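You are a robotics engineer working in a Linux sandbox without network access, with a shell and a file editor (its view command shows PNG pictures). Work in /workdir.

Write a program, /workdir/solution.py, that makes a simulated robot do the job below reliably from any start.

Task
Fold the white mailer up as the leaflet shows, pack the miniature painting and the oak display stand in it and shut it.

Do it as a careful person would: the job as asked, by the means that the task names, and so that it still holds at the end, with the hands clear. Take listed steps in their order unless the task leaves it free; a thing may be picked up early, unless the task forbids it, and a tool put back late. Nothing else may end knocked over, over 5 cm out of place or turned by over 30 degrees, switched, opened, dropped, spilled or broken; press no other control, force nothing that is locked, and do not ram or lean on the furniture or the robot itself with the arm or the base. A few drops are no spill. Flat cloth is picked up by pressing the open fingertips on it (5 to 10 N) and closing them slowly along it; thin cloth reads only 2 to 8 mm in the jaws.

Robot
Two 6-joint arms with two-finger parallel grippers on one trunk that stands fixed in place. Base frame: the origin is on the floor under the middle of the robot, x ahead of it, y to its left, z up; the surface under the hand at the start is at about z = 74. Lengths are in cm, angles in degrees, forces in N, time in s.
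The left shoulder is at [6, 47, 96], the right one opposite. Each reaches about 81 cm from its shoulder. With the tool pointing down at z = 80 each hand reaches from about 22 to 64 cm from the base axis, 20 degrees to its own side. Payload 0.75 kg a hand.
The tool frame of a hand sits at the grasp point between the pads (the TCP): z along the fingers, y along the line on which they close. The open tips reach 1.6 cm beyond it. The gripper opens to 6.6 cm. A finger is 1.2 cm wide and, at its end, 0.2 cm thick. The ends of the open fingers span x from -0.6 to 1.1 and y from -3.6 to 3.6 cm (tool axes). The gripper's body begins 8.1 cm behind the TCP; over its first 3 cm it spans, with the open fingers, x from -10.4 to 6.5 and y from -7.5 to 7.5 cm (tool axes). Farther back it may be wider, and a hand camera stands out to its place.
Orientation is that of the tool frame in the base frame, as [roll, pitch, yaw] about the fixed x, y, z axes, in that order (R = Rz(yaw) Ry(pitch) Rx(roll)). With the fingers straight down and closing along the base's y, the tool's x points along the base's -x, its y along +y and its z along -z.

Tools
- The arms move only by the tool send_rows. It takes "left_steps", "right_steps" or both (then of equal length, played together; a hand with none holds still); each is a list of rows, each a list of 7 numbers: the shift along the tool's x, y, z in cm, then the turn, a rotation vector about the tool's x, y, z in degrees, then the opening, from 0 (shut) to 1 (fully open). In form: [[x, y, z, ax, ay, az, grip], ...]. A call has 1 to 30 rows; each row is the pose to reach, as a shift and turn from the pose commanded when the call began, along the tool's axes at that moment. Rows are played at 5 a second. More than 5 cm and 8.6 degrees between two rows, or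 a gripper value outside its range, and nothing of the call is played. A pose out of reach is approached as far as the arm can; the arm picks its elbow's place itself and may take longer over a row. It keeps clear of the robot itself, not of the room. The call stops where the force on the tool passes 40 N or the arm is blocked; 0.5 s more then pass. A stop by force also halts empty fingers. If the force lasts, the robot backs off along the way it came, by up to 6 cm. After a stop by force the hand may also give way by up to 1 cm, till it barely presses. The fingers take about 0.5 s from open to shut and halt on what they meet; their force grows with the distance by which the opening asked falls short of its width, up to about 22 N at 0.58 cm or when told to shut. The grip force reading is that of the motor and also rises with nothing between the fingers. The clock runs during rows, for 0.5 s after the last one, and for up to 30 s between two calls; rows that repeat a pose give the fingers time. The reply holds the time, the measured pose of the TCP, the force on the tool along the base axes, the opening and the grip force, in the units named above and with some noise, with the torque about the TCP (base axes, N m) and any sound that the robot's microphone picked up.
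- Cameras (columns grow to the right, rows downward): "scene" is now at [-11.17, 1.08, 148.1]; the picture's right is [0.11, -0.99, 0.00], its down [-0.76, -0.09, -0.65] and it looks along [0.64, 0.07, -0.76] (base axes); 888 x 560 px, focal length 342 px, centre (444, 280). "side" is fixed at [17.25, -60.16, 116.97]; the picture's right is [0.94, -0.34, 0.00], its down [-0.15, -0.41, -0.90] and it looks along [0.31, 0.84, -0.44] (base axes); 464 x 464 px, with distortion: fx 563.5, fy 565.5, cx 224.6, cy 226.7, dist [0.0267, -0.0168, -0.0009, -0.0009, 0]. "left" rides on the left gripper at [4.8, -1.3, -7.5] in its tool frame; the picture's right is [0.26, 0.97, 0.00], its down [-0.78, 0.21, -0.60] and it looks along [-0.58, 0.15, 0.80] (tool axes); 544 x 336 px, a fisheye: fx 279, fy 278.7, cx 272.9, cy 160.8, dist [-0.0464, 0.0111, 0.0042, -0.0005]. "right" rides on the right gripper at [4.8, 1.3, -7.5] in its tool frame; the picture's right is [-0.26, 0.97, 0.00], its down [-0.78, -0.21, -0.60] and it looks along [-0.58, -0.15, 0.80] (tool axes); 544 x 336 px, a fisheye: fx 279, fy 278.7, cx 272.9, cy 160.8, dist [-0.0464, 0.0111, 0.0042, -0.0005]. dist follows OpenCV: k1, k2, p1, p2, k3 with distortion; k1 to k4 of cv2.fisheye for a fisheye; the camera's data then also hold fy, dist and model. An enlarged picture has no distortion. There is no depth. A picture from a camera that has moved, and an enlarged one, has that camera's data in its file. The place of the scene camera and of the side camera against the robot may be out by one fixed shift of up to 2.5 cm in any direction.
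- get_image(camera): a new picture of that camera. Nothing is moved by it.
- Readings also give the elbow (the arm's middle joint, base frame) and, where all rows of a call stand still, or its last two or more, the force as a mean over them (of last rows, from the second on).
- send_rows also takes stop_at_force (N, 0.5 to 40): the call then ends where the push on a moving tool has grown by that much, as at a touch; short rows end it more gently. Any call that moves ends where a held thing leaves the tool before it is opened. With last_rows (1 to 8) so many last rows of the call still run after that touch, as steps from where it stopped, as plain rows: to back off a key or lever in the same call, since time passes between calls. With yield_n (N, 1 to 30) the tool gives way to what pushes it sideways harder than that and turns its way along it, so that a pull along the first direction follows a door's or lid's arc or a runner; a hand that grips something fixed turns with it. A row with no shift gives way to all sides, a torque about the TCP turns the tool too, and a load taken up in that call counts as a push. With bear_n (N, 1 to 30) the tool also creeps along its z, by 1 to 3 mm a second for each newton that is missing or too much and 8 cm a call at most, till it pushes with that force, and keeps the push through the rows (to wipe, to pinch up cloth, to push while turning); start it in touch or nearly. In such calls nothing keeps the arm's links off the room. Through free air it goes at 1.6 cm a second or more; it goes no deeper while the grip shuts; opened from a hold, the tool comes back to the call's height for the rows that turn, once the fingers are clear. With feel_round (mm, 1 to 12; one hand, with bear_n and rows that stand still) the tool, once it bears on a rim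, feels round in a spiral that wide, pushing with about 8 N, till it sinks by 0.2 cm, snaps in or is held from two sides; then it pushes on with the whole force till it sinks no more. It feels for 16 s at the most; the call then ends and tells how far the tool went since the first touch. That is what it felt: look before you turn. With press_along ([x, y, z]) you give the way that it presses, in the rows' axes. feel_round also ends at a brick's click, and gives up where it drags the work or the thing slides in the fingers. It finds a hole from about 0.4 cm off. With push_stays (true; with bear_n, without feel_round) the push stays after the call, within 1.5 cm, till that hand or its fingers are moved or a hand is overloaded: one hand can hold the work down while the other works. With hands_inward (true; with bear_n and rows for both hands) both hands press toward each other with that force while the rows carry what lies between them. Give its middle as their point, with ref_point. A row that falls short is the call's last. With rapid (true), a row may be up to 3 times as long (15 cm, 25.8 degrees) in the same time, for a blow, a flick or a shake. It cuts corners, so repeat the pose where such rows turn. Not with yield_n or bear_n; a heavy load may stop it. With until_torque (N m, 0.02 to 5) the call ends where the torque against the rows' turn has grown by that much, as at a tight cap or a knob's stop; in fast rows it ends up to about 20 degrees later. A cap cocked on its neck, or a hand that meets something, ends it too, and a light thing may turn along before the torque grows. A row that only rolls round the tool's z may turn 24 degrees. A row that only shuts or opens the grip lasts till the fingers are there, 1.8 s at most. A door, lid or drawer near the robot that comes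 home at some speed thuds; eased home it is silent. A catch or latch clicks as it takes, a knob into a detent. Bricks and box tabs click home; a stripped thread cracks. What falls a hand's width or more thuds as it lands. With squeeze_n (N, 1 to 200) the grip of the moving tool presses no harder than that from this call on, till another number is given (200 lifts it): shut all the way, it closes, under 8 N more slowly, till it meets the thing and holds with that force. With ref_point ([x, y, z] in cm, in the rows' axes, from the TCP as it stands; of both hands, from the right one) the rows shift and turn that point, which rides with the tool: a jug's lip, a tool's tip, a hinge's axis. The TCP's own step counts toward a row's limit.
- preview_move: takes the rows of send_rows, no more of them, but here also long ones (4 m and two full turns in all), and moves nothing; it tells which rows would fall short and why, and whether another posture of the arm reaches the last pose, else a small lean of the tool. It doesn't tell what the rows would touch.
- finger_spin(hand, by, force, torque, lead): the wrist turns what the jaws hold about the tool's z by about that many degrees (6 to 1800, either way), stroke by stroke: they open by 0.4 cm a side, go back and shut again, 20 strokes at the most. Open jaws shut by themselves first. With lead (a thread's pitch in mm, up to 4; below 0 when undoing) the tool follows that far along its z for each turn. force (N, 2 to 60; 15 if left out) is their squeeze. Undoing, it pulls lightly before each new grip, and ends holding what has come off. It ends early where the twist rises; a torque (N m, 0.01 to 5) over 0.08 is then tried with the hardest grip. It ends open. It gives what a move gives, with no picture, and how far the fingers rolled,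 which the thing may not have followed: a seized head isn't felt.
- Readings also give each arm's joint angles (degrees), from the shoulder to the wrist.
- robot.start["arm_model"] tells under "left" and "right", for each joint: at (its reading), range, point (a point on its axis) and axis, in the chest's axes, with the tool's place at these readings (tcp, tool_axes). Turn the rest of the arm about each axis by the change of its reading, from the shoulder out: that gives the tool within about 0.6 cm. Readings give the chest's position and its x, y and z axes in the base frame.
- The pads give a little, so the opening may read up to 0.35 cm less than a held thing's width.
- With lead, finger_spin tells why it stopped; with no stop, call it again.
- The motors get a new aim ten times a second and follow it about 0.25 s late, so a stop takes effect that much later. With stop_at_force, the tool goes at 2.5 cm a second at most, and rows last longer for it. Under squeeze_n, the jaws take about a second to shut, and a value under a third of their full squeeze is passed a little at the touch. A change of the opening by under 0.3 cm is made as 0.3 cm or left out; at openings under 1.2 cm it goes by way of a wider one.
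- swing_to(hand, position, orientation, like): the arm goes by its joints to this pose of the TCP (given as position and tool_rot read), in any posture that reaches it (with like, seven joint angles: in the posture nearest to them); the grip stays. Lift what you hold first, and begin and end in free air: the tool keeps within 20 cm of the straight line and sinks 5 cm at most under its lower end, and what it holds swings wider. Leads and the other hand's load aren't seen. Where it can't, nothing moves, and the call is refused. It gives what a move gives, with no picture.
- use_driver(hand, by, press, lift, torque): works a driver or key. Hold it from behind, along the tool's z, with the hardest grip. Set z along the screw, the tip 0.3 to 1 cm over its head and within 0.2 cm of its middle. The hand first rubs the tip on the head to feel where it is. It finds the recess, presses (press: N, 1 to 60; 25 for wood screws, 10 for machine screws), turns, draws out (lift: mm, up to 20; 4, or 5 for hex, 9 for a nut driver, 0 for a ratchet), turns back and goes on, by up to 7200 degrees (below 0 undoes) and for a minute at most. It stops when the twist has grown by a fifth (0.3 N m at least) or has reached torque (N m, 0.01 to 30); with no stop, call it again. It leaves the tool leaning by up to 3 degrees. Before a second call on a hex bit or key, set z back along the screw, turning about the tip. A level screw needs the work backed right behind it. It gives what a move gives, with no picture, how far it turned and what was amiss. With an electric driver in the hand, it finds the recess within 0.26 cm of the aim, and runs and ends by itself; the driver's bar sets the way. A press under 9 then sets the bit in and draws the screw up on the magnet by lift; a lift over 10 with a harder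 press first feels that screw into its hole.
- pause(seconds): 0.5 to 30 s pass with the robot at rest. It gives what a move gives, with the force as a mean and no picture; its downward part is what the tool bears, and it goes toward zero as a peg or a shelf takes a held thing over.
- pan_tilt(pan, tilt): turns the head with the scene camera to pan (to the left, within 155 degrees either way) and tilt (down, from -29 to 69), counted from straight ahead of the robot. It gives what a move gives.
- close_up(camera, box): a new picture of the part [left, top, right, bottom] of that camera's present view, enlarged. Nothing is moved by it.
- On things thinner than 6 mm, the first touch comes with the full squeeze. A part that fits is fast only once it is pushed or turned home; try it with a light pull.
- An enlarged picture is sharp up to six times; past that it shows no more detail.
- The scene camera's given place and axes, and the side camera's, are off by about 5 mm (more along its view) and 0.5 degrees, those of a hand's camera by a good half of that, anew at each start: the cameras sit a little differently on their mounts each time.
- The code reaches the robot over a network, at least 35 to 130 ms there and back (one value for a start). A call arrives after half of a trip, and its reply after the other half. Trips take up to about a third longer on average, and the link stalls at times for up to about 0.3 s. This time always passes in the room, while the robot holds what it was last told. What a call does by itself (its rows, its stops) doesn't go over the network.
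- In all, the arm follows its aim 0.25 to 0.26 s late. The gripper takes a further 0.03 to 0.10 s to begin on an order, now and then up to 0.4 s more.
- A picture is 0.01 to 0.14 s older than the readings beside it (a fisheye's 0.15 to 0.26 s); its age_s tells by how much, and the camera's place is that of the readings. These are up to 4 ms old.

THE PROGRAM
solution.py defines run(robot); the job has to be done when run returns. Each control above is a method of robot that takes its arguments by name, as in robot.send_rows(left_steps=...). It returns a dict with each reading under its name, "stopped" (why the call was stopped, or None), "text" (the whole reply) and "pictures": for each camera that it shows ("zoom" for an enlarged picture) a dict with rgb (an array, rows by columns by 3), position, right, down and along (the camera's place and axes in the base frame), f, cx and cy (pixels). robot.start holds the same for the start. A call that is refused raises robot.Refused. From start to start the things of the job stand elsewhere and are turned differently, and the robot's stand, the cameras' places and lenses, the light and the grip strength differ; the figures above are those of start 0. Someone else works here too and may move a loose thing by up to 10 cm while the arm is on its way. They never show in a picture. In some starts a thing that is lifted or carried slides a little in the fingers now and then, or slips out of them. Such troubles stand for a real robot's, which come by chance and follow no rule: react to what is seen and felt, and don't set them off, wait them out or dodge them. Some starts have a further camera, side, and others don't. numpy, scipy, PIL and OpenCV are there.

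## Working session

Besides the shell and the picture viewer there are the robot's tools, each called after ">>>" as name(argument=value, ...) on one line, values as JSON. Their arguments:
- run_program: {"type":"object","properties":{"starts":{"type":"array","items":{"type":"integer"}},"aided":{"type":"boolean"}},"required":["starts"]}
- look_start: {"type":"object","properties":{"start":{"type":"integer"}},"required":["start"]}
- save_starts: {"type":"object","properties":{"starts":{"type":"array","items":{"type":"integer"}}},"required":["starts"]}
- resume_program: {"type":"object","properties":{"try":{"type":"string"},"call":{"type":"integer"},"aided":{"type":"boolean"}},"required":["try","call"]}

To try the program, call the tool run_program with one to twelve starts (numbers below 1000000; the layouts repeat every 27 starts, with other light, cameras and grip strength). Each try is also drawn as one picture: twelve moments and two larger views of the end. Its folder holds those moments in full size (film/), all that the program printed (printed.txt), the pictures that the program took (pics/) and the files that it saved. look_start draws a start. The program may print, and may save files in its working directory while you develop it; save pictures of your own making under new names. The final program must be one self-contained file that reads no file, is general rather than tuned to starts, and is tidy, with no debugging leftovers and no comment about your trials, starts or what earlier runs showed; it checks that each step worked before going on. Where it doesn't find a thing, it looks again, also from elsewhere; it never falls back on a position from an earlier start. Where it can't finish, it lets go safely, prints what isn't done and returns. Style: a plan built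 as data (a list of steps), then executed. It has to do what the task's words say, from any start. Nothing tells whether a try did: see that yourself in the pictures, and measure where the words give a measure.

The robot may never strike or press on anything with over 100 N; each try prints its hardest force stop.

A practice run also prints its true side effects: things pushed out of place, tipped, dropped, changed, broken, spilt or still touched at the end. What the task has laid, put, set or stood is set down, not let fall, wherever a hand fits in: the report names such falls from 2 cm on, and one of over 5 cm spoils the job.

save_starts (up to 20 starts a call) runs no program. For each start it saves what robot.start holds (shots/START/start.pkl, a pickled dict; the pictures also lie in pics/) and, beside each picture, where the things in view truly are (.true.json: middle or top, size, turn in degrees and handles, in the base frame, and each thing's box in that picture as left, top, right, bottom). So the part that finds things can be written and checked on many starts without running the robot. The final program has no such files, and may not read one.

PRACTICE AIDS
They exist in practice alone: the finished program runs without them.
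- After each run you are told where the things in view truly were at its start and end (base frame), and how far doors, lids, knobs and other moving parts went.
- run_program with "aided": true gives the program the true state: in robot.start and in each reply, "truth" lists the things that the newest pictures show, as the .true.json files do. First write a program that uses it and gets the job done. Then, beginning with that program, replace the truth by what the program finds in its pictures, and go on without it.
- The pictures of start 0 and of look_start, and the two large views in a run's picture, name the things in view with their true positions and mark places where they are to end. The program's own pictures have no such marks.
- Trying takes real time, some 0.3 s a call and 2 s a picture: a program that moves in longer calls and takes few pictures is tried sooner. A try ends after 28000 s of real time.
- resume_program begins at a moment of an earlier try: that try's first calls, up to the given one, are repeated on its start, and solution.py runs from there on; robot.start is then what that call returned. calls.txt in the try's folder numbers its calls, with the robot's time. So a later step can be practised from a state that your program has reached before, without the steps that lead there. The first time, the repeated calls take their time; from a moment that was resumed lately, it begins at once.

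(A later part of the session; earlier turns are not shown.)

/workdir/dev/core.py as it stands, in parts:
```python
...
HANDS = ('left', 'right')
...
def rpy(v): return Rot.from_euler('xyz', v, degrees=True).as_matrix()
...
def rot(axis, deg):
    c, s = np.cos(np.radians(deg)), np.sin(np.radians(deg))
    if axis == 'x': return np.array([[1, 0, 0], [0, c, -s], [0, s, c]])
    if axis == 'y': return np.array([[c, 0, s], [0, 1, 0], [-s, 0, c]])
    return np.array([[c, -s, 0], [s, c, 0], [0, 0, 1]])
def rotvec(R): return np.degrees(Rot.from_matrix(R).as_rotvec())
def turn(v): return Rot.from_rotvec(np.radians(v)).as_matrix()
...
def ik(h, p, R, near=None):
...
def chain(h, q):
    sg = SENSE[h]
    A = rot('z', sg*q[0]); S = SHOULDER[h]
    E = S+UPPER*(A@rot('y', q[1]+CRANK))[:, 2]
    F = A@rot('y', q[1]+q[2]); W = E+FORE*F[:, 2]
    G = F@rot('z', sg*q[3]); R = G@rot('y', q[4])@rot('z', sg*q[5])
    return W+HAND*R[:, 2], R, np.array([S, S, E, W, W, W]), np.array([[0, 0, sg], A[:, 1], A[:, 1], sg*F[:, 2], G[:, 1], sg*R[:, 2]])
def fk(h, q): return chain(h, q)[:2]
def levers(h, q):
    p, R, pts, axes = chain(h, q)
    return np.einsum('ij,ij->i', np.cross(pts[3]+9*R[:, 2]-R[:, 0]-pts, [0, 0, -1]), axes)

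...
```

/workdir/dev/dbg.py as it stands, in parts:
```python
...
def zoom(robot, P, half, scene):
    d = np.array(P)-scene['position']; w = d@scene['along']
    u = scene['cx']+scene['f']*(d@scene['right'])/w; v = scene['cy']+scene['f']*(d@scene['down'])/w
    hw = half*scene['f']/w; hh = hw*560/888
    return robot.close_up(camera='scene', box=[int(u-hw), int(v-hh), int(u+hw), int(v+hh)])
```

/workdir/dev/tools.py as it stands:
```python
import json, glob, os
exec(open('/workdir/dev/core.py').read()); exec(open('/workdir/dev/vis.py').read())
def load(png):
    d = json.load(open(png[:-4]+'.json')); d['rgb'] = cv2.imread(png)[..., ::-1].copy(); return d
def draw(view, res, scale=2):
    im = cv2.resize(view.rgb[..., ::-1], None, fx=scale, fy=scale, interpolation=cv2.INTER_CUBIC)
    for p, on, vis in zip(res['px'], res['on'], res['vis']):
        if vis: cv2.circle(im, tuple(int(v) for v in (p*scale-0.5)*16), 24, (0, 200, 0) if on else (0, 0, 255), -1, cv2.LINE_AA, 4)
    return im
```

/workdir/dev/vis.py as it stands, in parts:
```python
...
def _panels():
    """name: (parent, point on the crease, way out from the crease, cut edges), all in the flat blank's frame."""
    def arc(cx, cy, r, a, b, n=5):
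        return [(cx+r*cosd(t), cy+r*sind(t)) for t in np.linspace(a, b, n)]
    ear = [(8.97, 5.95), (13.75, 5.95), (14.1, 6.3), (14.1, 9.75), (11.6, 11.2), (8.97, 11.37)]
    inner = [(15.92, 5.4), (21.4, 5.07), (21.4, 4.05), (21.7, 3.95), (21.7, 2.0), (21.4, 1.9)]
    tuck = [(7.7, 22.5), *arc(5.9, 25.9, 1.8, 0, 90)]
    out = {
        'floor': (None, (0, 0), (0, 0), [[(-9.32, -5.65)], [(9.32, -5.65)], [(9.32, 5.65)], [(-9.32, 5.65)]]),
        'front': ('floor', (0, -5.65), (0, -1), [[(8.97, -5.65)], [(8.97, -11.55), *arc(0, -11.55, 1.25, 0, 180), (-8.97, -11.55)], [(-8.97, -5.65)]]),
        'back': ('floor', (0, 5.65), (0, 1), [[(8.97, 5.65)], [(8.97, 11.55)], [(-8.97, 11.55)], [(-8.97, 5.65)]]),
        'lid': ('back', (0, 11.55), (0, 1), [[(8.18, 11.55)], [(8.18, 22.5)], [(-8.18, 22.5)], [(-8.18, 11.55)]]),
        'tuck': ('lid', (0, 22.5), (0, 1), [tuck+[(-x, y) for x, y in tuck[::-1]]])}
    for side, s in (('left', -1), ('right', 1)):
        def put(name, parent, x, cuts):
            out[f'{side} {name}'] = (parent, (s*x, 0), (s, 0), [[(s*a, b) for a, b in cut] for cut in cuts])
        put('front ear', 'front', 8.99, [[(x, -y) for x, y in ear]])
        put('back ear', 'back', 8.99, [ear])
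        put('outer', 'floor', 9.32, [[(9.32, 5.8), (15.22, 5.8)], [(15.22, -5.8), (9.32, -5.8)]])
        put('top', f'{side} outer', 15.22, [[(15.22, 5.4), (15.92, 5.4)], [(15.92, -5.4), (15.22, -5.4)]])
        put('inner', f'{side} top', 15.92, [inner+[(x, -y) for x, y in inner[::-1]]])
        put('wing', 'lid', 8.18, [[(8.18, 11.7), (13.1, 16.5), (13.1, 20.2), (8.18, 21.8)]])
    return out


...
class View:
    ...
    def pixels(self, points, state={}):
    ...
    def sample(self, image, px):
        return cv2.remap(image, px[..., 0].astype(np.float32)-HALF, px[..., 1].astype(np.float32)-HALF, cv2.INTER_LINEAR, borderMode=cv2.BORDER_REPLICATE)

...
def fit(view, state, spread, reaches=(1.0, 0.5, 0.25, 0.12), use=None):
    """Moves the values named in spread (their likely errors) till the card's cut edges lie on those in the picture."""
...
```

>>> run_program(starts=[20], aided=true)

```text
start 20: the program ran to its end; ended at 118 s after 95 calls; force stops 0; side effects: none; picture: runs/021_start20/film.png
truly, at the start (base frame, cm): white mailer middle [34.6, 16.7, 74.1], turned -109.0 degrees; miniature painting middle [42.9, 51.7, 74.9], turned -26.0 degrees; white mailer inside top [35.0, 16.5, 74.3], turned -109.0 degrees; oak display stand middle [33.7, -27.3, 74.8], turned 5.0 degrees; white mailer left front ear middle [30.4, 30.3, 74.1], turned to -0.0 degrees (shut 90.0, open 0.0); white mailer left outer wall middle [38.7, 28.3, 74.1], turned to -0.0 degrees (shut 90.0, open 0.0); white mailer left wall top middle [39.8, 31.4, 74.1], turned to 0.0 degrees (shut 90.0, open 0.0); white mailer left inner wall middle [40.8, 34.4, 74.1], turned to 0.0 degrees (shut 90.0, open 0.0); white mailer front wall middle [26.5, 19.5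, 74.1], turned to 0.0 degrees (shut 90.0, open 0.0); white mailer left back ear middle [46.4, 24.7, 74.1], turned to 0.0 degrees (shut 90.0, open 0.0); white mailer right inner wall middle [28.3, -1.1, 74.1], turned to 0.0 degrees (shut 90.0, open 0.0); white mailer right wall top middle [29.4, 2.0, 74.1], turned to 0.0 degrees (shut 90.0, open 0.0); white mailer right outer wall middle [30.5, 5.1, 74.1], turned to -0.0 degrees (shut 90.0, open 0.0); white mailer back wall middle [42.7, 13.8, 74.1], turned to -0.0 degrees (shut 90.0, open 0.0); white mailer right back ear middle [38.7, 3.0, 74.1], turned to 0.0 degrees (shut 90.0, open 0.0); white mailer right front ear middle [22.8, 8.7, 74.1], turned to -0.0 degrees (shut 90.0, open 0.0)
truly, at the end (base frame, cm): white mailer middle [34.6, 16.7, 74.1], turned -109.0 degrees; miniature painting middle [42.9, 51.7, 74.9], turned -26.0 degrees; white mailer inside top [35.0, 16.5, 74.3], turned -109.0 degrees; oak display stand middle [33.7, -27.3, 74.8], turned 5.0 degrees; white mailer left front ear middle [30.4, 30.3, 74.1], turned to -0.0 degrees (shut 90.0, open 0.0); white mailer front wall middle [26.5, 19.5, 74.1], turned to 0.0 degrees (shut 90.0, open 0.0); white mailer left outer wall middle [38.7, 28.3, 74.1], turned to -0.0 degrees (shut 90.0, open 0.0); white mailer left wall top middle [39.8, 31.4, 74.1], turned to 0.0 degrees (shut 90.0, open 0.0); white mailer left inner wall middle [40.8, 34.4, 74.1], turned to 0.0 degrees (shut 90.0, open 0.0); white mailer right front ear middle [22.8, 8.7, 74.1], turned to -0.0 degrees (shut 90.0, open 0.0); white mailer left back ear middle [46.4, 24.7, 74.1], turned to 0.0 degrees (shut 90.0, open 0.0); white mailer right inner wall middle [28.3, -1.1, 74.1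], turned to 0.0 degrees (shut 90.0, open 0.0); white mailer back wall middle [42.7, 13.8, 74.1], turned to -0.0 degrees (shut 90.0, open 0.0); white mailer right outer wall middle [30.5, 5.1, 74.1], turned to -0.0 degrees (shut 90.0, open 0.0); white mailer right wall top middle [29.4, 2.0, 74.1], turned to 0.0 degrees (shut 90.0, open 0.0); white mailer right back ear middle [38.7, 3.0, 74.1], turned to 0.0 degrees (shut 90.0, open 0.0)
truly, parts that move: white mailer left front ear turns from 90 (shut) to 0 (open) degrees: -0 at the start, -0 to -0 on the way, -0 at the end; white mailer left outer wall turns from 90 (shut) to 0 (open) degrees: -0 at the start, -0 to -0 on the way, -0 at the end; white mailer left wall top turns from 90 (shut) to 0 (open) degrees: 0 at the start, 0 to 0 on the way, 0 at the end; white mailer left inner wall turns from 90 (shut) to 0 (open) degrees: 0 at the start, 0 to 0 on the way, 0 at the end; white mailer front wall turns from 90 (shut) to 0 (open) degrees: 0 at the start, 0 to 0 on the way, 0 at the end; white mailer left back ear turns from 90 (shut) to 0 (open) degrees: 0 at the start, 0 to 0 on the way, 0 at the end; white mailer right inner wall turns from 90 (shut) to 0 (open) degrees: 0 at the start, 0 to 0 on the way, 0 at the end; white mailer right wall top turns from 90 (shut) to 0 (open) degrees: 0 at the start, 0 to 0 on the way, 0 at the end
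box 34.6,16.7,-109
```

```bash
cd /workdir && cat > tmp/t3.py <<'E'
exec(open('/workdir/dev/tools.py').read())
out,z,b=pickle.load(open('runs/021_start20/cal.pkl','rb'))
st=dict(x=b['centre'][0],y=b['centre'][1],yaw=b['yaw'])
sp={'cam x':.5,'cam y':.5,'cam z':.5,'cam rx':3,'cam ry':3,'cam rz':3}
rows=[]
for h,pic,r in out:
    v=View(pic); res=fit(v,st,sp,reaches=(2,1.5,1,.5,.25,.15))
    s=res['state']; d=np.array([s['cam r'+k] for k in 'xyz']); sh=np.array([s['cam '+k] for k in 'xyz'])
    p=np.array(r[h+'_position']);R=rpy(r[h+'_tool_rot'])
    e=v.at+sh+turn(d)@(p-v.at)-p
    raw=np.delete(np.array(r[h+'_joint angles']),2); q=ik(h,p,R,raw)
    er=np.array(list(res['error'].values()))
    ax=chain(h,q)[3][3:]
    rows.append((h,q,e,d,er,res['on'].sum(),res['vis'].sum()))
    print(h[0],'%3d/%3d'%(res['on'].sum(),res['vis'].sum()),q.round().astype(int),'e',e.round(2),'d',d.round(1),'tool',(R.T@d).round(1),'jt',np.linalg.solve(ax.T,d).round(1),'sd %.1f'%er[3:].max())
pickle.dump(rows,open('tmp/cal.pkl','wb'))
v=View(z); res=fit(v,st,{'cam x':1.5,'cam y':1.5,'cam z':1.5,'cam rx':.4,'cam ry':.4,'cam rz':.4},reaches=(4,3,2,1,.5,.25,.15))
print(res['state'],res['error']); cv2.imwrite('tmp/a.png',draw(v,res,1.6))
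E
python tmp/t3.py
```

```text
Traceback (most recent call last):
  File "/workdir/tmp/t3.py", line 9, in <module>
    p=np.array(r[h+'_position']);R=rpy(r[h+'_tool_rot'])
               ~^^^^^^^^^^^^^^^
KeyError: 'left_position'
```

View /workdir/tmp/a.png

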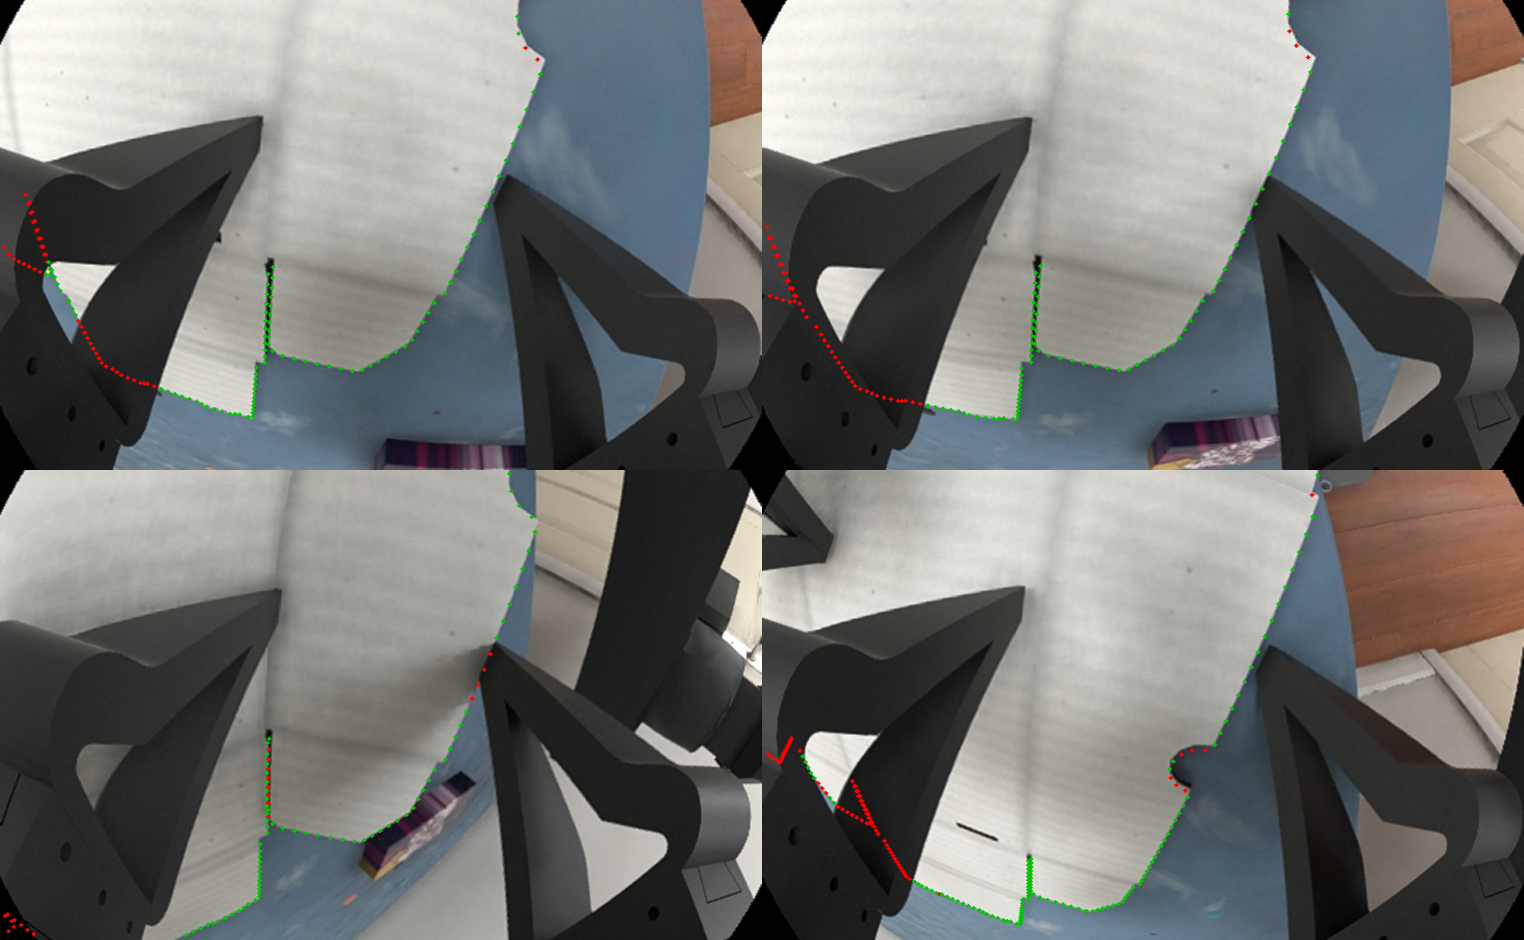

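```bash
cd /workdir && python - <<'E'
s=open('tmp/t3.py').read()
s=s.replace("rows=[]","""rows=[]
S=pickle.load(open('shots/20/start.pkl','rb')); mount={}
for h in HANDS:
    v=View(S['pictures'][h]); R=rpy(S[h+'_tool_rot']); mount[h]=(R.T@(v.at-S[h+'_position']),R.T@v.axes); print(mount[h])""")
s=s.replace("p=np.array(r[h+'_position']);R=rpy(r[h+'_tool_rot'])","R=v.axes@mount[h][1].T; p=v.at-R@mount[h][0]")
s=s.replace("raw=np.delete(np.array(r[h+'_joint angles']),2); q=ik(h,p,R,raw)","q=ik(h,p,R)")
open('tmp/t3.py','w').write(s)
E
python tmp/t3.py
```

```text
(array([ 4.76, -1.3 , -7.37]), array([[ 0.26, -0.78, -0.58],
       [ 0.97,  0.21,  0.15],
       [ 0.  , -0.6 ,  0.8 ]]))
(array([ 4.73,  1.08, -7.47]), array([[-0.26, -0.78, -0.58],
       [ 0.97, -0.21, -0.15],
       [ 0.  , -0.6 ,  0.8 ]]))
l 131/259 [ 33  42  72  16  93 -34] e [0.11 0.29 0.95] d [0.1 1.8 5.3] tool [ 2.9 -1.6 -4.5] jt [3.3 0.3 4.7] sd 0.3
l 166/356 [ 56  19 111 -20  68  11] e [-0.35  0.15  0.25] d [-1.4  1.9  5.9] tool [ 3.8  1.7 -4.8] jt [4.4 0.9 3.1] sd 0.2
l 149/226 [ 36  27  98  24  66 -66] e [0.18 0.54 0.85] d [0.8 2.1 5.2] tool [ 1.  -1.1 -5.4] jt [1.5 0.4 4.8] sd 0.2
l 188/317 [ 52  39  74  -7 103 -30] e [-0.07 -0.03  0.62] d [0.5 1.3 4.8] tool [ 3.7 -0.2 -3.3] jt [3.4 1.7 4. ] sd 0.3
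l  58/223 [ 49  10 120 -35  38  14] e [-0.12  0.39 -0.28] d [-1.5  2.9  3.7] tool [ 2.4  1.7 -3.9] jt [4.5 1.1 0.3] sd 0.5
l 166/280 [ 29   4 133  49  39 -76] e [0.34 0.32 0.61] d [-0.8  2.4  4.3] tool [ 0.1 -1.  -4.9] jt [ 1.5 -0.1  3.7] sd 0.1
l 176/273 [ 51  14 114 -24  49  59] e [-0.56  0.32  0.28] d [-2.1  1.7  4.6] tool [ 1.   2.1 -4.8] jt [3.1 0.3 2.8] sd 0.2
l 131/307 [29 28 95 35 70 38] e [0.1  0.03 0.91] d [0.2 1.2 3.9] tool [ 1.5  0.2 -3.8] jt [ 1.3 -0.8  3.4] sd 0.2
l  96/240 [32 26 98 27 56 98] e [-0.33 -0.36  0.48] d [-0.1  1.7  2.1] tool [-0.8  0.7 -2.5] jt [0.9 0.7 2. ] sd 0.4
l  91/112 [ 57  20 105 -20  77 162] e [-0.18 -0.28 -0.14] d [-0.7  0.1  3.9] tool [-2.   0.1 -3.4] jt [2.  0.5 3. ] sd 0.7
l 106/120 [ 42  36  90   1  90 167] e [-0.06 -0.33  0.42] d [ 1.8 -0.4  2.3] tool [-0.2 -0.9 -2.8] jt [0.  0.9 2.8] sd 0.5
l  78/126 [  66   26  112  -43   62 -127] e [-0.18  0.1   0.09] d [ 1.2 -0.3  4.8] tool [ 1.6 -3.4 -3.3] jt [2.  3.3 2.4] sd 0.6
l  92/159 [  64   18  115  -33   55 -154] e [-0.17  0.06 -0.01] d [ 1.  -0.2  5.2] tool [ 0.7 -3.  -4.4] jt [0.9 3.  3.9] sd 0.5
l  84/219 [ 25  19 114  38  51  98] e [ 0.04 -0.34  0.4 ] d [0.8 1.9 3.1] tool [-0.2 -0.2 -3.7] jt [-0.2  0.3  3.8] sd 0.4
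l  93/121 [  49   33   93   -9   81 -167] e [-0.31 -0.23  0.15] d [1.7 0.  3.6] tool [-0.2 -2.  -3.5] jt [0.6 1.9 3.3] sd 0.6
l  93/135 [  57   16  119  -40   50 -158] e [-0.37  0.07  0.02] d [0.7 0.3 5.8] tool [ 0.  -3.5 -4.7] jt [1.6 3.2 3.6] sd 0.6
l 123/194 [50 29 97 -9 66 96] e [-0.39 -0.05  0.43] d [-0.5  0.5  5. ] tool [-0.7  1.7 -4.7] jt [1.9 0.5 3.9] sd 0.3
l 176/270 [35 32 91 11 74 35] e [-0.08 -0.25  0.82] d [-0.   1.3  5.5] tool [ 1.8  1.4 -5.2] jt [2.4 0.2 4.5] sd 0.2
l 133/216 [ 54  38  76 -24  89  27] e [-0.51  0.3   0.05] d [-1.5  0.8  6.2] tool [ 2.9  3.  -4.9] jt [3.9 1.4 4.8] sd 0.3
l 134/248 [ 34  11 116  24  36 -64] e [-0.1   0.6   0.34] d [-0.4  3.   4.9] tool [ 0.9  0.5 -5.6] jt [-0.1  1.   5.7] sd 0.2
l 168/333 [ 44  23  95   3  77 -34] e [-0.01  0.16  0.65] d [-1.3  0.8  5.5] tool [ 2.1 -2.1 -4.9] jt [ 3.  -0.6  4.2] sd 0.1
l 172/319 [ 25  29 102  34  76 -21] e [0.3  0.18 1.06] d [-0.3  1.9  3.1] tool [ 2.2 -0.4 -2.9] jt [2.3 0.4 2.3] sd 0.2
r  73/167 [52 35 84 10 46 99] e [ 0.18  0.93 -0.18] d [ 3.8 -2.   2.3] tool [-3.5  2.4 -2.6] jt [ 2.5 -3.8 -4.3] sd 1.1
r 109/285 [55 45 69 33 58 74] e [ 0.34  0.64 -0.69] d [ 1.4 -1.4  1.3] tool [-1.1 -0.  -2.1] jt [ 0.4 -1.1 -2.3] sd 0.9
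r  53/255 [49 56 53 41 65 37] e [ 0.31 -0.15 -0.19] d [-1.3 -2.3  1.9] tool [ 2.  -1.2 -2.2] jt [-2.5  0.2 -1.2] sd 0.3
r  27/230 [ 71  59  45 -32  83  37] e [0.06 0.26 0.08] d [ 1.6 -0.3  0.6] tool [-1.  -1.3  0.3] jt [ 0.1 -1.6  0.3] sd 0.6
r  12/134 [57 49 59  8 83 77] e [-0.13 -0.01 -0.05] d [-0.1  0.7  0. ] tool [ 0.3  0.6 -0. ] jt [ 0.5  0.5 -0.1] sd 1.5
r  72/148 [ 56  35  91  39  39 120] e [ 0.32  0.32 -0.72] d [ 1.8 -2.8  1.7] tool [-1.4  1.5 -3.1] jt [ 0.9 -2.  -3.8] sd 0.9
r  84/182 [  56   57   35   12   86 -165] e [ 0.28  0.42 -0.68] d [ 1.4 -4.  -0.5] tool [-1.5  4.  -0.3] jt [-2.5 -3.4 -0.1] sd 0.6
r  69/174 [ 60  29 100  31  27 114] e [ 0.31  0.53 -0.26] d [ 2.2 -1.6  1.5] tool [-1.   2.1 -2.1] jt [ 3.3 -1.8 -5. ] sd 0.8
r  60/201 [ 62  44  63 -14  58 165] e [ 0.05  0.61 -0.3 ] d [ 2.8 -2.   1.1] tool [-1.5  3.2 -0.4] jt [-0.7 -3.5 -0.1] sd 0.6
r  12/ 66 [ 76  40  83 -36  65 166] e [-0.4  -0.04 -0.2 ] d [ 0.2  1.2 -0.9] tool [1.4 0.1 0.7] jt [1.5 0.2 0. ] sd 1.7
r  17/148 [ 63  57  35  -3 105  80] e [-0.13  0.   -0.01] d [ 0.3 -0.1 -0.9] tool [-0.4  0.3  0.9] jt [ 0.4 -0.3  1. ] sd 1.8
r  19/281 [ 62  29  93 -28  32  45] e [ 0.08 -0.01 -0.11] d [ 0.6  1.1 -0.9] tool [-0.5  0.6  1.4] jt [1.5 0.  0.1] sd 0.6
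r  33/245 [ 67  38  81 -37  31  -3] e [-0.47  0.25  0.35] d [1.1 1.2 1.1] tool [-1.2 -1.5  0.1] jt [ 2.6 -1.5 -2.1] sd 0.4
r  62/308 [ 67  50  49 -17  96 -37] e [-0.3   0.29 -0.29] d [ 1.  -1.6  0.9] tool [ 2.  -0.6 -0.1] jt [-1.2 -1.7 -0.3] sd 0.3
r 132/304 [63 38 71 10 51 -6] e [-0.07  0.8  -0.03] d [ 0.4 -2.7  3.6] tool [ 0.8 -1.  -4.4] jt [-0.9 -1.1 -3.8] sd 0.2
r 179/366 [ 67  31  87 -13  46 -27] e [-0.82  1.08 -0.33] d [ 1.  -2.3  3.2] tool [ 2.1 -1.5 -3.2] jt [-1.6 -2.3 -2.1] sd 0.1
r  87/270 [ 69  50  57 -12  76 -67] e [-0.18  0.41 -0.39] d [ 1.8 -1.2  2.5] tool [ 2.6 -0.3 -1.9] jt [-0.8 -2.5 -1.8] sd 0.4
r 120/359 [ 57  37  77   4  54 -70] e [-0.26  0.33 -0.43] d [-0.1 -3.1  3.2] tool [ 2.   1.2 -3.8] jt [-2.3 -1.5 -2.5] sd 0.3
r 113/323 [ 69  51  53 -13  90 -61] e [-0.05  0.81 -0.67] d [ 1.6 -1.7  2.1] tool [ 2.9  0.  -1.2] jt [-1.4 -2.5 -1.2] sd 0.2
r 103/277 [ 56  53  50  13  67 -65] e [-0.5   0.12 -0.36] d [-0.7 -3.7  2.3] tool [ 2.2  2.1 -3.2] jt [-3.1 -1.1 -2. ] sd 0.2
r  83/230 [ 57  44  63  22  72 -90] e [ 0.08 -0.08 -0.34] d [-0.5 -3.2  2.3] tool [ 0.7  2.8 -2.8] jt [-2.9 -0.7 -1.9] sd 0.4
r 119/206 [  51   40   80   44   65 -111] e [-0.35 -0.13 -0.95] d [-2.  -4.6  2.3] tool [-0.4  4.7 -2.9] jt [-5.  -1.3 -0.7] sd 0.2
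{'x': 34.6, 'y': 16.7, 'yaw': -109.0, 'cam x': np.float64(1.0450344745424915), 'cam y': np.float64(-0.026501586551587422), 'cam z': np.float64(-1.8708170779516096), 'cam rx': np.float64(-0.6390846179092081), 'cam ry': np.float64(0.49140105084112656), 'cam rz': np.float64(0.4523112594417806)} {'cam x': np.float64(0.1024226673762048), 'cam y': np.float64(0.1871176379226428), 'cam z': np.float64(0.13546150101708113), 'cam rx': np.float64(0.1104589639555025), 'cam ry': np.float64(0.09439567702546543), 'cam rz': np.float64(0.06204877286320957)}
```

View /workdir/tmp/a.png

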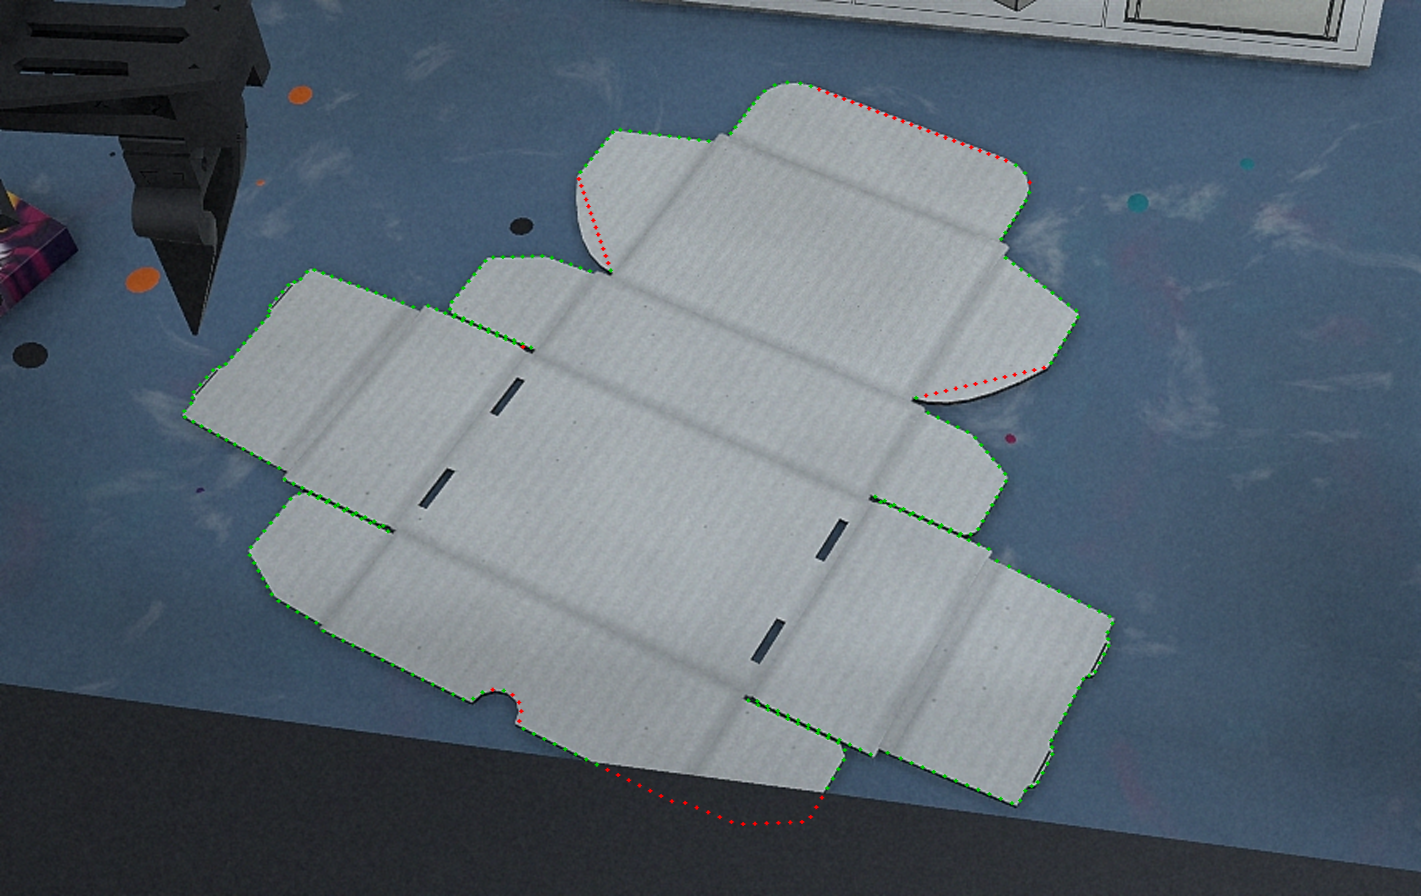

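```bash
cd /workdir && cat > tmp/t4.py <<'E'
exec(open('/workdir/dev/tools.py').read())
from scipy.optimize import least_squares
rows=pickle.load(open('tmp/cal.pkl','rb'))
for h in HANDS:
    D=[r for r in rows if r[0]==h and r[4][3:].max()<0.65 and r[5]>80]
    def res(x,show=False):
        out=[]
        for _,q,e,d,er,_,_ in D:
            p,R=fk(h,q); dq=x[:6]+x[15:21]*levers(h,q)/np.array([1,40,20,5,5,1]); p2,R2=fk(h,q+dq)
            e2=p2-p+x[6:9]+R@x[9:12]; d2=rotvec(R2@turn(x[12:15])@R.T)
            out+=[*((e-e2)/0.1),*((d-d2)/0.4)]
        out=np.array(out)
        if show: print('rms e',(out.reshape(-1,6)[:,:3].std(0)*0.1),'d',out.reshape(-1,6)[:,3:].std(0)*0.4)
        return np.r_[out,x/prior]
    for name,prior in (('joints',[2,2,2,3,3,3,.01,.01,.01,.25,.25,.25,.3,.3,.3]+[1e-3]*6),('joints+base',[2,2,2,3,3,3,1,1,1,.25,.25,.25,.3,.3,.3]+[1e-3]*6),('+tool',[2,2,2,3,3,3,1,1,1,1,1,1,3,3,3]+[1e-3]*6),('+sag',[2,2,2,3,3,3,1,1,1,1,1,1,3,3,3]+[1e-3,1,1,1,1,1e-3])):
        prior=np.array(prior); r=least_squares(res,np.zeros(21)); print(h,len(D),name,r.x[:15].round(2),r.x[16:20]); res(r.x,True)
out,z,b=pickle.load(open('runs/021_start20/cal.pkl','rb'))
st=dict(x=b['centre'][0],y=b['centre'][1],yaw=b['yaw'])
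v=View(z); r=fit(v,st,{'cam x':1.5,'cam y':1.5,'cam z':1.5,'cam rx':.4,'cam ry':.4,'cam rz':.4},reaches=(4,3,2,1,.5,.25,.15))
k=45; X,Y=np.meshgrid(np.arange(-1,23,1/k),np.arange(29,1,-1/k))
P=np.stack([X,Y,0*X+0.3],-1)@rot('z',st['yaw']).T+[st['x'],st['y'],74]
im=v.sample(v.rgb[...,::-1].copy(),v.pixels(P,r['state']))
im=np.clip(im*1.3,0,255).astype(np.uint8)
for x in range(0,23): cv2.line(im,((x+1)*k,0),((x+1)*k,im.shape[0]),(0,0,255) if x%5==0 else (0,200,200),1); cv2.putText(im,str(x),((x+1)*k+2,12),0,0.4,(255,255,255))
for y in range(2,29): cv2.line(im,(0,(29-y)*k),(im.shape[1],(29-y)*k),(0,0,255) if y%5==0 else (0,200,200),1); cv2.putText(im,str(y),(2,(29-y)*k-2),0,0.4,(0,0,0))
cv2.imwrite('tmp/a.png',im)
E
python tmp/t4.py
```

```text
left 19 joints [-0.67  0.22 -0.28  1.78  0.98  3.02 -0.   -0.    0.    0.25  0.07 -0.45  0.71 -0.39 -0.03] [-0. -0.  0. -0.]
rms e [0.13 0.13 0.19] d [0.65 0.68 1.03]
left 19 joints+base [-1.22  0.18 -0.06  1.65  0.86  2.57 -0.22 -0.38  0.09  0.25  0.07 -0.43  0.71 -0.35 -0.03] [-0. -0.  0. -0.]
rms e [0.14 0.14 0.2 ] d [0.63 0.6  1.04]
left 19 +tool [-1.2   0.18 -0.05  1.64  0.86  1.31 -0.2  -0.37  0.07  0.25  0.07 -0.45  0.78 -0.39 -1.31] [-0. -0.  0. -0.]
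rms e [0.14 0.14 0.2 ] d [0.61 0.61 1.04]
left 19 +sag [-1.15  0.91 -0.16  1.68  0.79  1.34 -0.11 -0.39  0.42  0.23  0.06 -0.2   0.89 -0.46 -1.34] [-0.62  0.11  0.96  0.05]
rms e [0.14 0.13 0.19] d [0.51 0.5  1.  ]
right 9 joints [ 0.88 -0.01  0.98 -2.28 -3.25 -0.99 -0.   -0.   -0.   -0.15  0.42 -0.04 -0.56  0.36 -0.01] [-0.  0.  0.  0.]
rms e [0.17 0.2  0.15] d [0.78 0.58 0.99]
right 9 joints+base [ 0.84  0.08  0.27 -2.29 -2.83 -0.98 -0.17 -0.16 -0.33 -0.13  0.39 -0.09 -0.67  0.41 -0.01] [-0.  0.  0.  0.]
rms e [0.18 0.2  0.15] d [0.81 0.59 0.91]
right 9 +tool [ 0.79 -0.1   0.3  -2.22 -2.92 -0.52 -0.2  -0.18 -0.47 -0.13  0.41 -0.07 -0.97  0.59 -0.52] [-0.  0.  0.  0.]
rms e [0.18 0.2  0.14] d [0.81 0.61 0.86]
right 9 +sag [ 0.9   0.17  0.19 -2.13 -2.9  -0.41 -0.07 -0.22  0.17 -0.21  0.4   0.46 -0.71  0.17 -0.41] [-0.15  0.11  1.23  0.93]
rms e [0.19 0.2  0.14] d [0.55 0.5  0.81]
```

View /workdir/tmp/a.png

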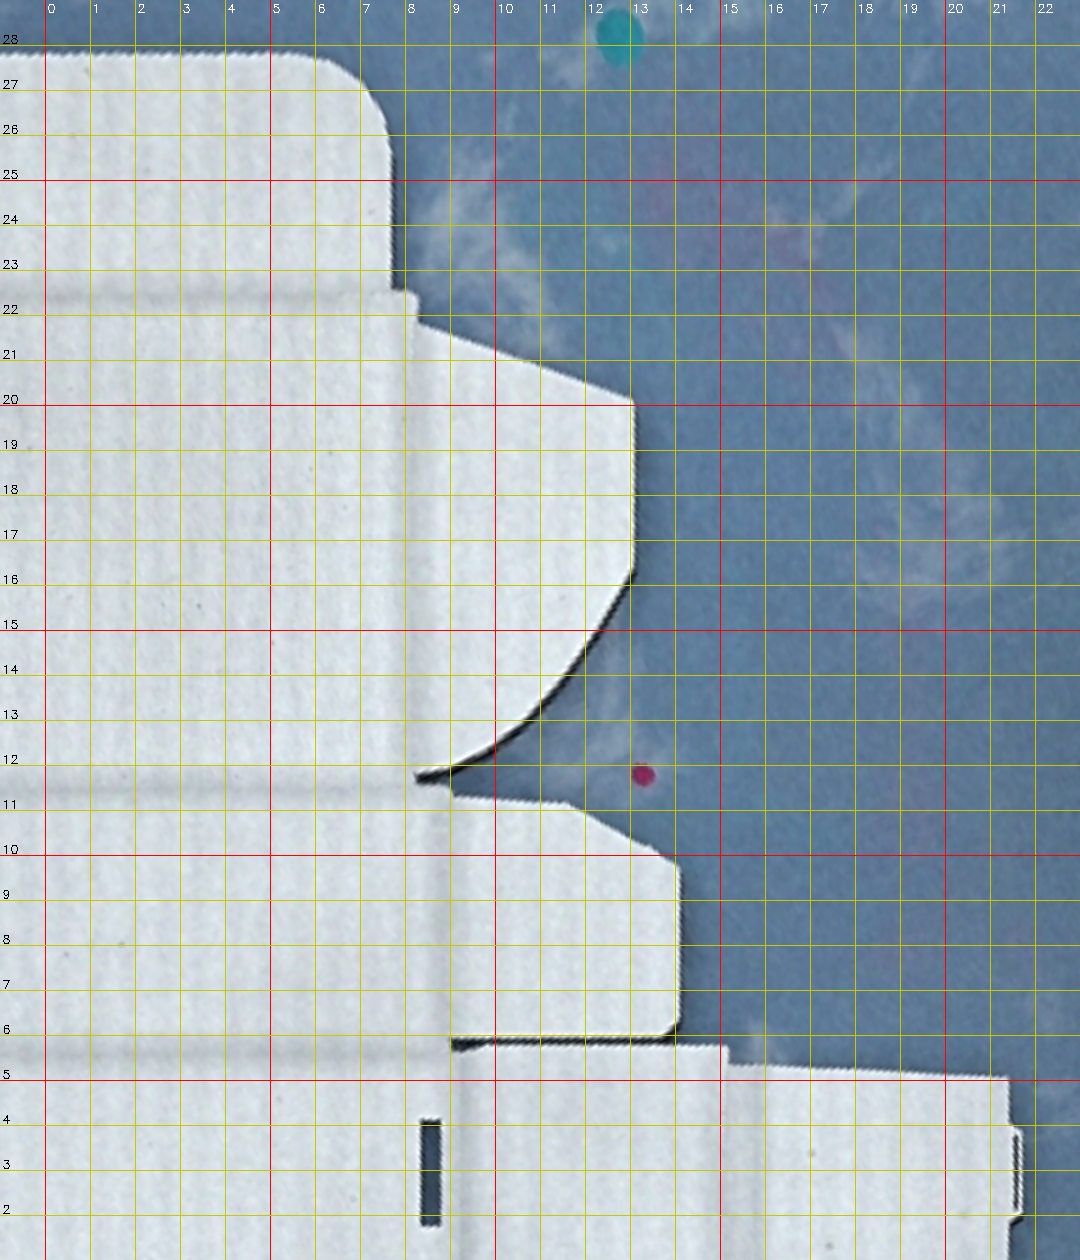

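```bash
cd /workdir && python - <<'E'
s=open('dev/vis.py').read()
s=s.replace("[[(8.18, 11.7), (13.1, 16.5), (13.1, 20.2), (8.18, 21.8)]]","[[(8.18, 11.85), (9, 12), (10, 12.45), (11, 13.35), (12, 14.7), (13.1, 16.4), (13.1, 20.1), (8.18, 21.82)]]").replace("arc(5.9, 25.9, 1.8, 0, 90)","arc(5.6, 25.7, 2.1, 0, 90)")
open('dev/vis.py','w').write(s)
E
cat > tmp/t5.py <<'E'
exec(open('/workdir/dev/tools.py').read())
tiles=[]
for s in (0,1,2,3,4,5,6,7,8,9,10,11):
    d=pickle.load(open(f'/workdir/shots/{s}/start.pkl','rb')); h='left'
    v=View(d['pictures'][h]); p=np.array(d[h+'_position']);R=rpy(d[h+'_tool_rot'])
    print(s,(R.T@(v.at-p)).round(2),rotvec((R.T@v.axes).T@np.array([[0.26,-0.78,-0.58],[0.97,0.21,0.15],[0,-0.6,0.8]])).round(1),v.f,v.centre,v.dist, d[h+'_finger_gap'])
    k=4; im=cv2.resize(v.rgb[...,::-1],None,fx=k,fy=k,interpolation=cv2.INTER_CUBIC); row=[]
    for sg in (-1,1):
        P=v.pixels(p+np.array([[-0.3,sg*3.3,1.6],[0.8,sg*3.3,1.6],[-0.3,sg*3.5,1.6]])@R.T)*k
        for q in P: cv2.circle(im,tuple(int(a) for a in q),3,(0,0,255),-1)
        c=((187 if sg<0 else 358)*k,(100 if sg<0 else 145)*k); row.append(im[c[1]-120:c[1]+120,c[0]-95:c[0]+95])
    tiles.append(np.hstack(row))
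cv2.imwrite('tmp/a.png',np.vstack([np.hstack(tiles[i:i+4]) for i in (0,4,8)]))
E
python tmp/t5.py
```

```text
0 [ 4.79 -1.3  -7.37] [-0.1 -0.  -0.2] [279.  278.7] [272.9 160.8] [-0.05  0.01  0.   -0.  ] 6.6
1 [ 4.88 -1.28 -7.35] [-0.1 -0.  -0.2] [279.  278.7] [272.9 160.8] [-0.05  0.01  0.   -0.  ] 6.6
2 [ 4.78 -1.3  -7.38] [-0.  -0.  -0.2] [279.  278.7] [272.9 160.8] [-0.05  0.01  0.   -0.  ] 6.6
3 [ 4.84 -1.23 -7.39] [-0.1 -0.  -0.2] [279.  278.7] [272.9 160.8] [-0.05  0.01  0.   -0.  ] 6.6
4 [ 4.86 -1.23 -7.39] [-0.2 -0.  -0. ] [279.  278.7] [272.9 160.8] [-0.05  0.01  0.   -0.  ] 6.59
5 [ 4.82 -1.28 -7.37] [-0.  -0.  -0.2] [279.  278.7] [272.9 160.8] [-0.05  0.01  0.   -0.  ] 6.6
6 [ 4.84 -1.26 -7.42] [-0.1 -0.1 -0.1] [279.  278.7] [272.9 160.8] [-0.05  0.01  0.   -0.  ] 6.59
7 [ 4.77 -1.28 -7.38] [-0.1 -0.  -0.2] [279.  278.7] [272.9 160.8] [-0.05  0.01  0.   -0.  ] 6.61
8 [ 4.79 -1.29 -7.36] [-0.  -0.  -0.1] [279.  278.7] [272.9 160.8] [-0.05  0.01  0.   -0.  ] 6.6
9 [ 4.89 -1.3  -7.38] [-0.1 -0.1 -0.1] [279.  278.7] [272.9 160.8] [-0.05  0.01  0.   -0.  ] 6.6
10 [ 4.74 -1.3  -7.38] [-0.1 -0.2 -0.1] [279.  278.7] [272.9 160.8] [-0.05  0.01  0.   -0.  ] 6.61
11 [ 4.78 -1.26 -7.37] [-0.2 -0.  -0.3] [279.  278.7] [272.9 160.8] [-0.05  0.01  0.   -0.  ] 6.59
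```

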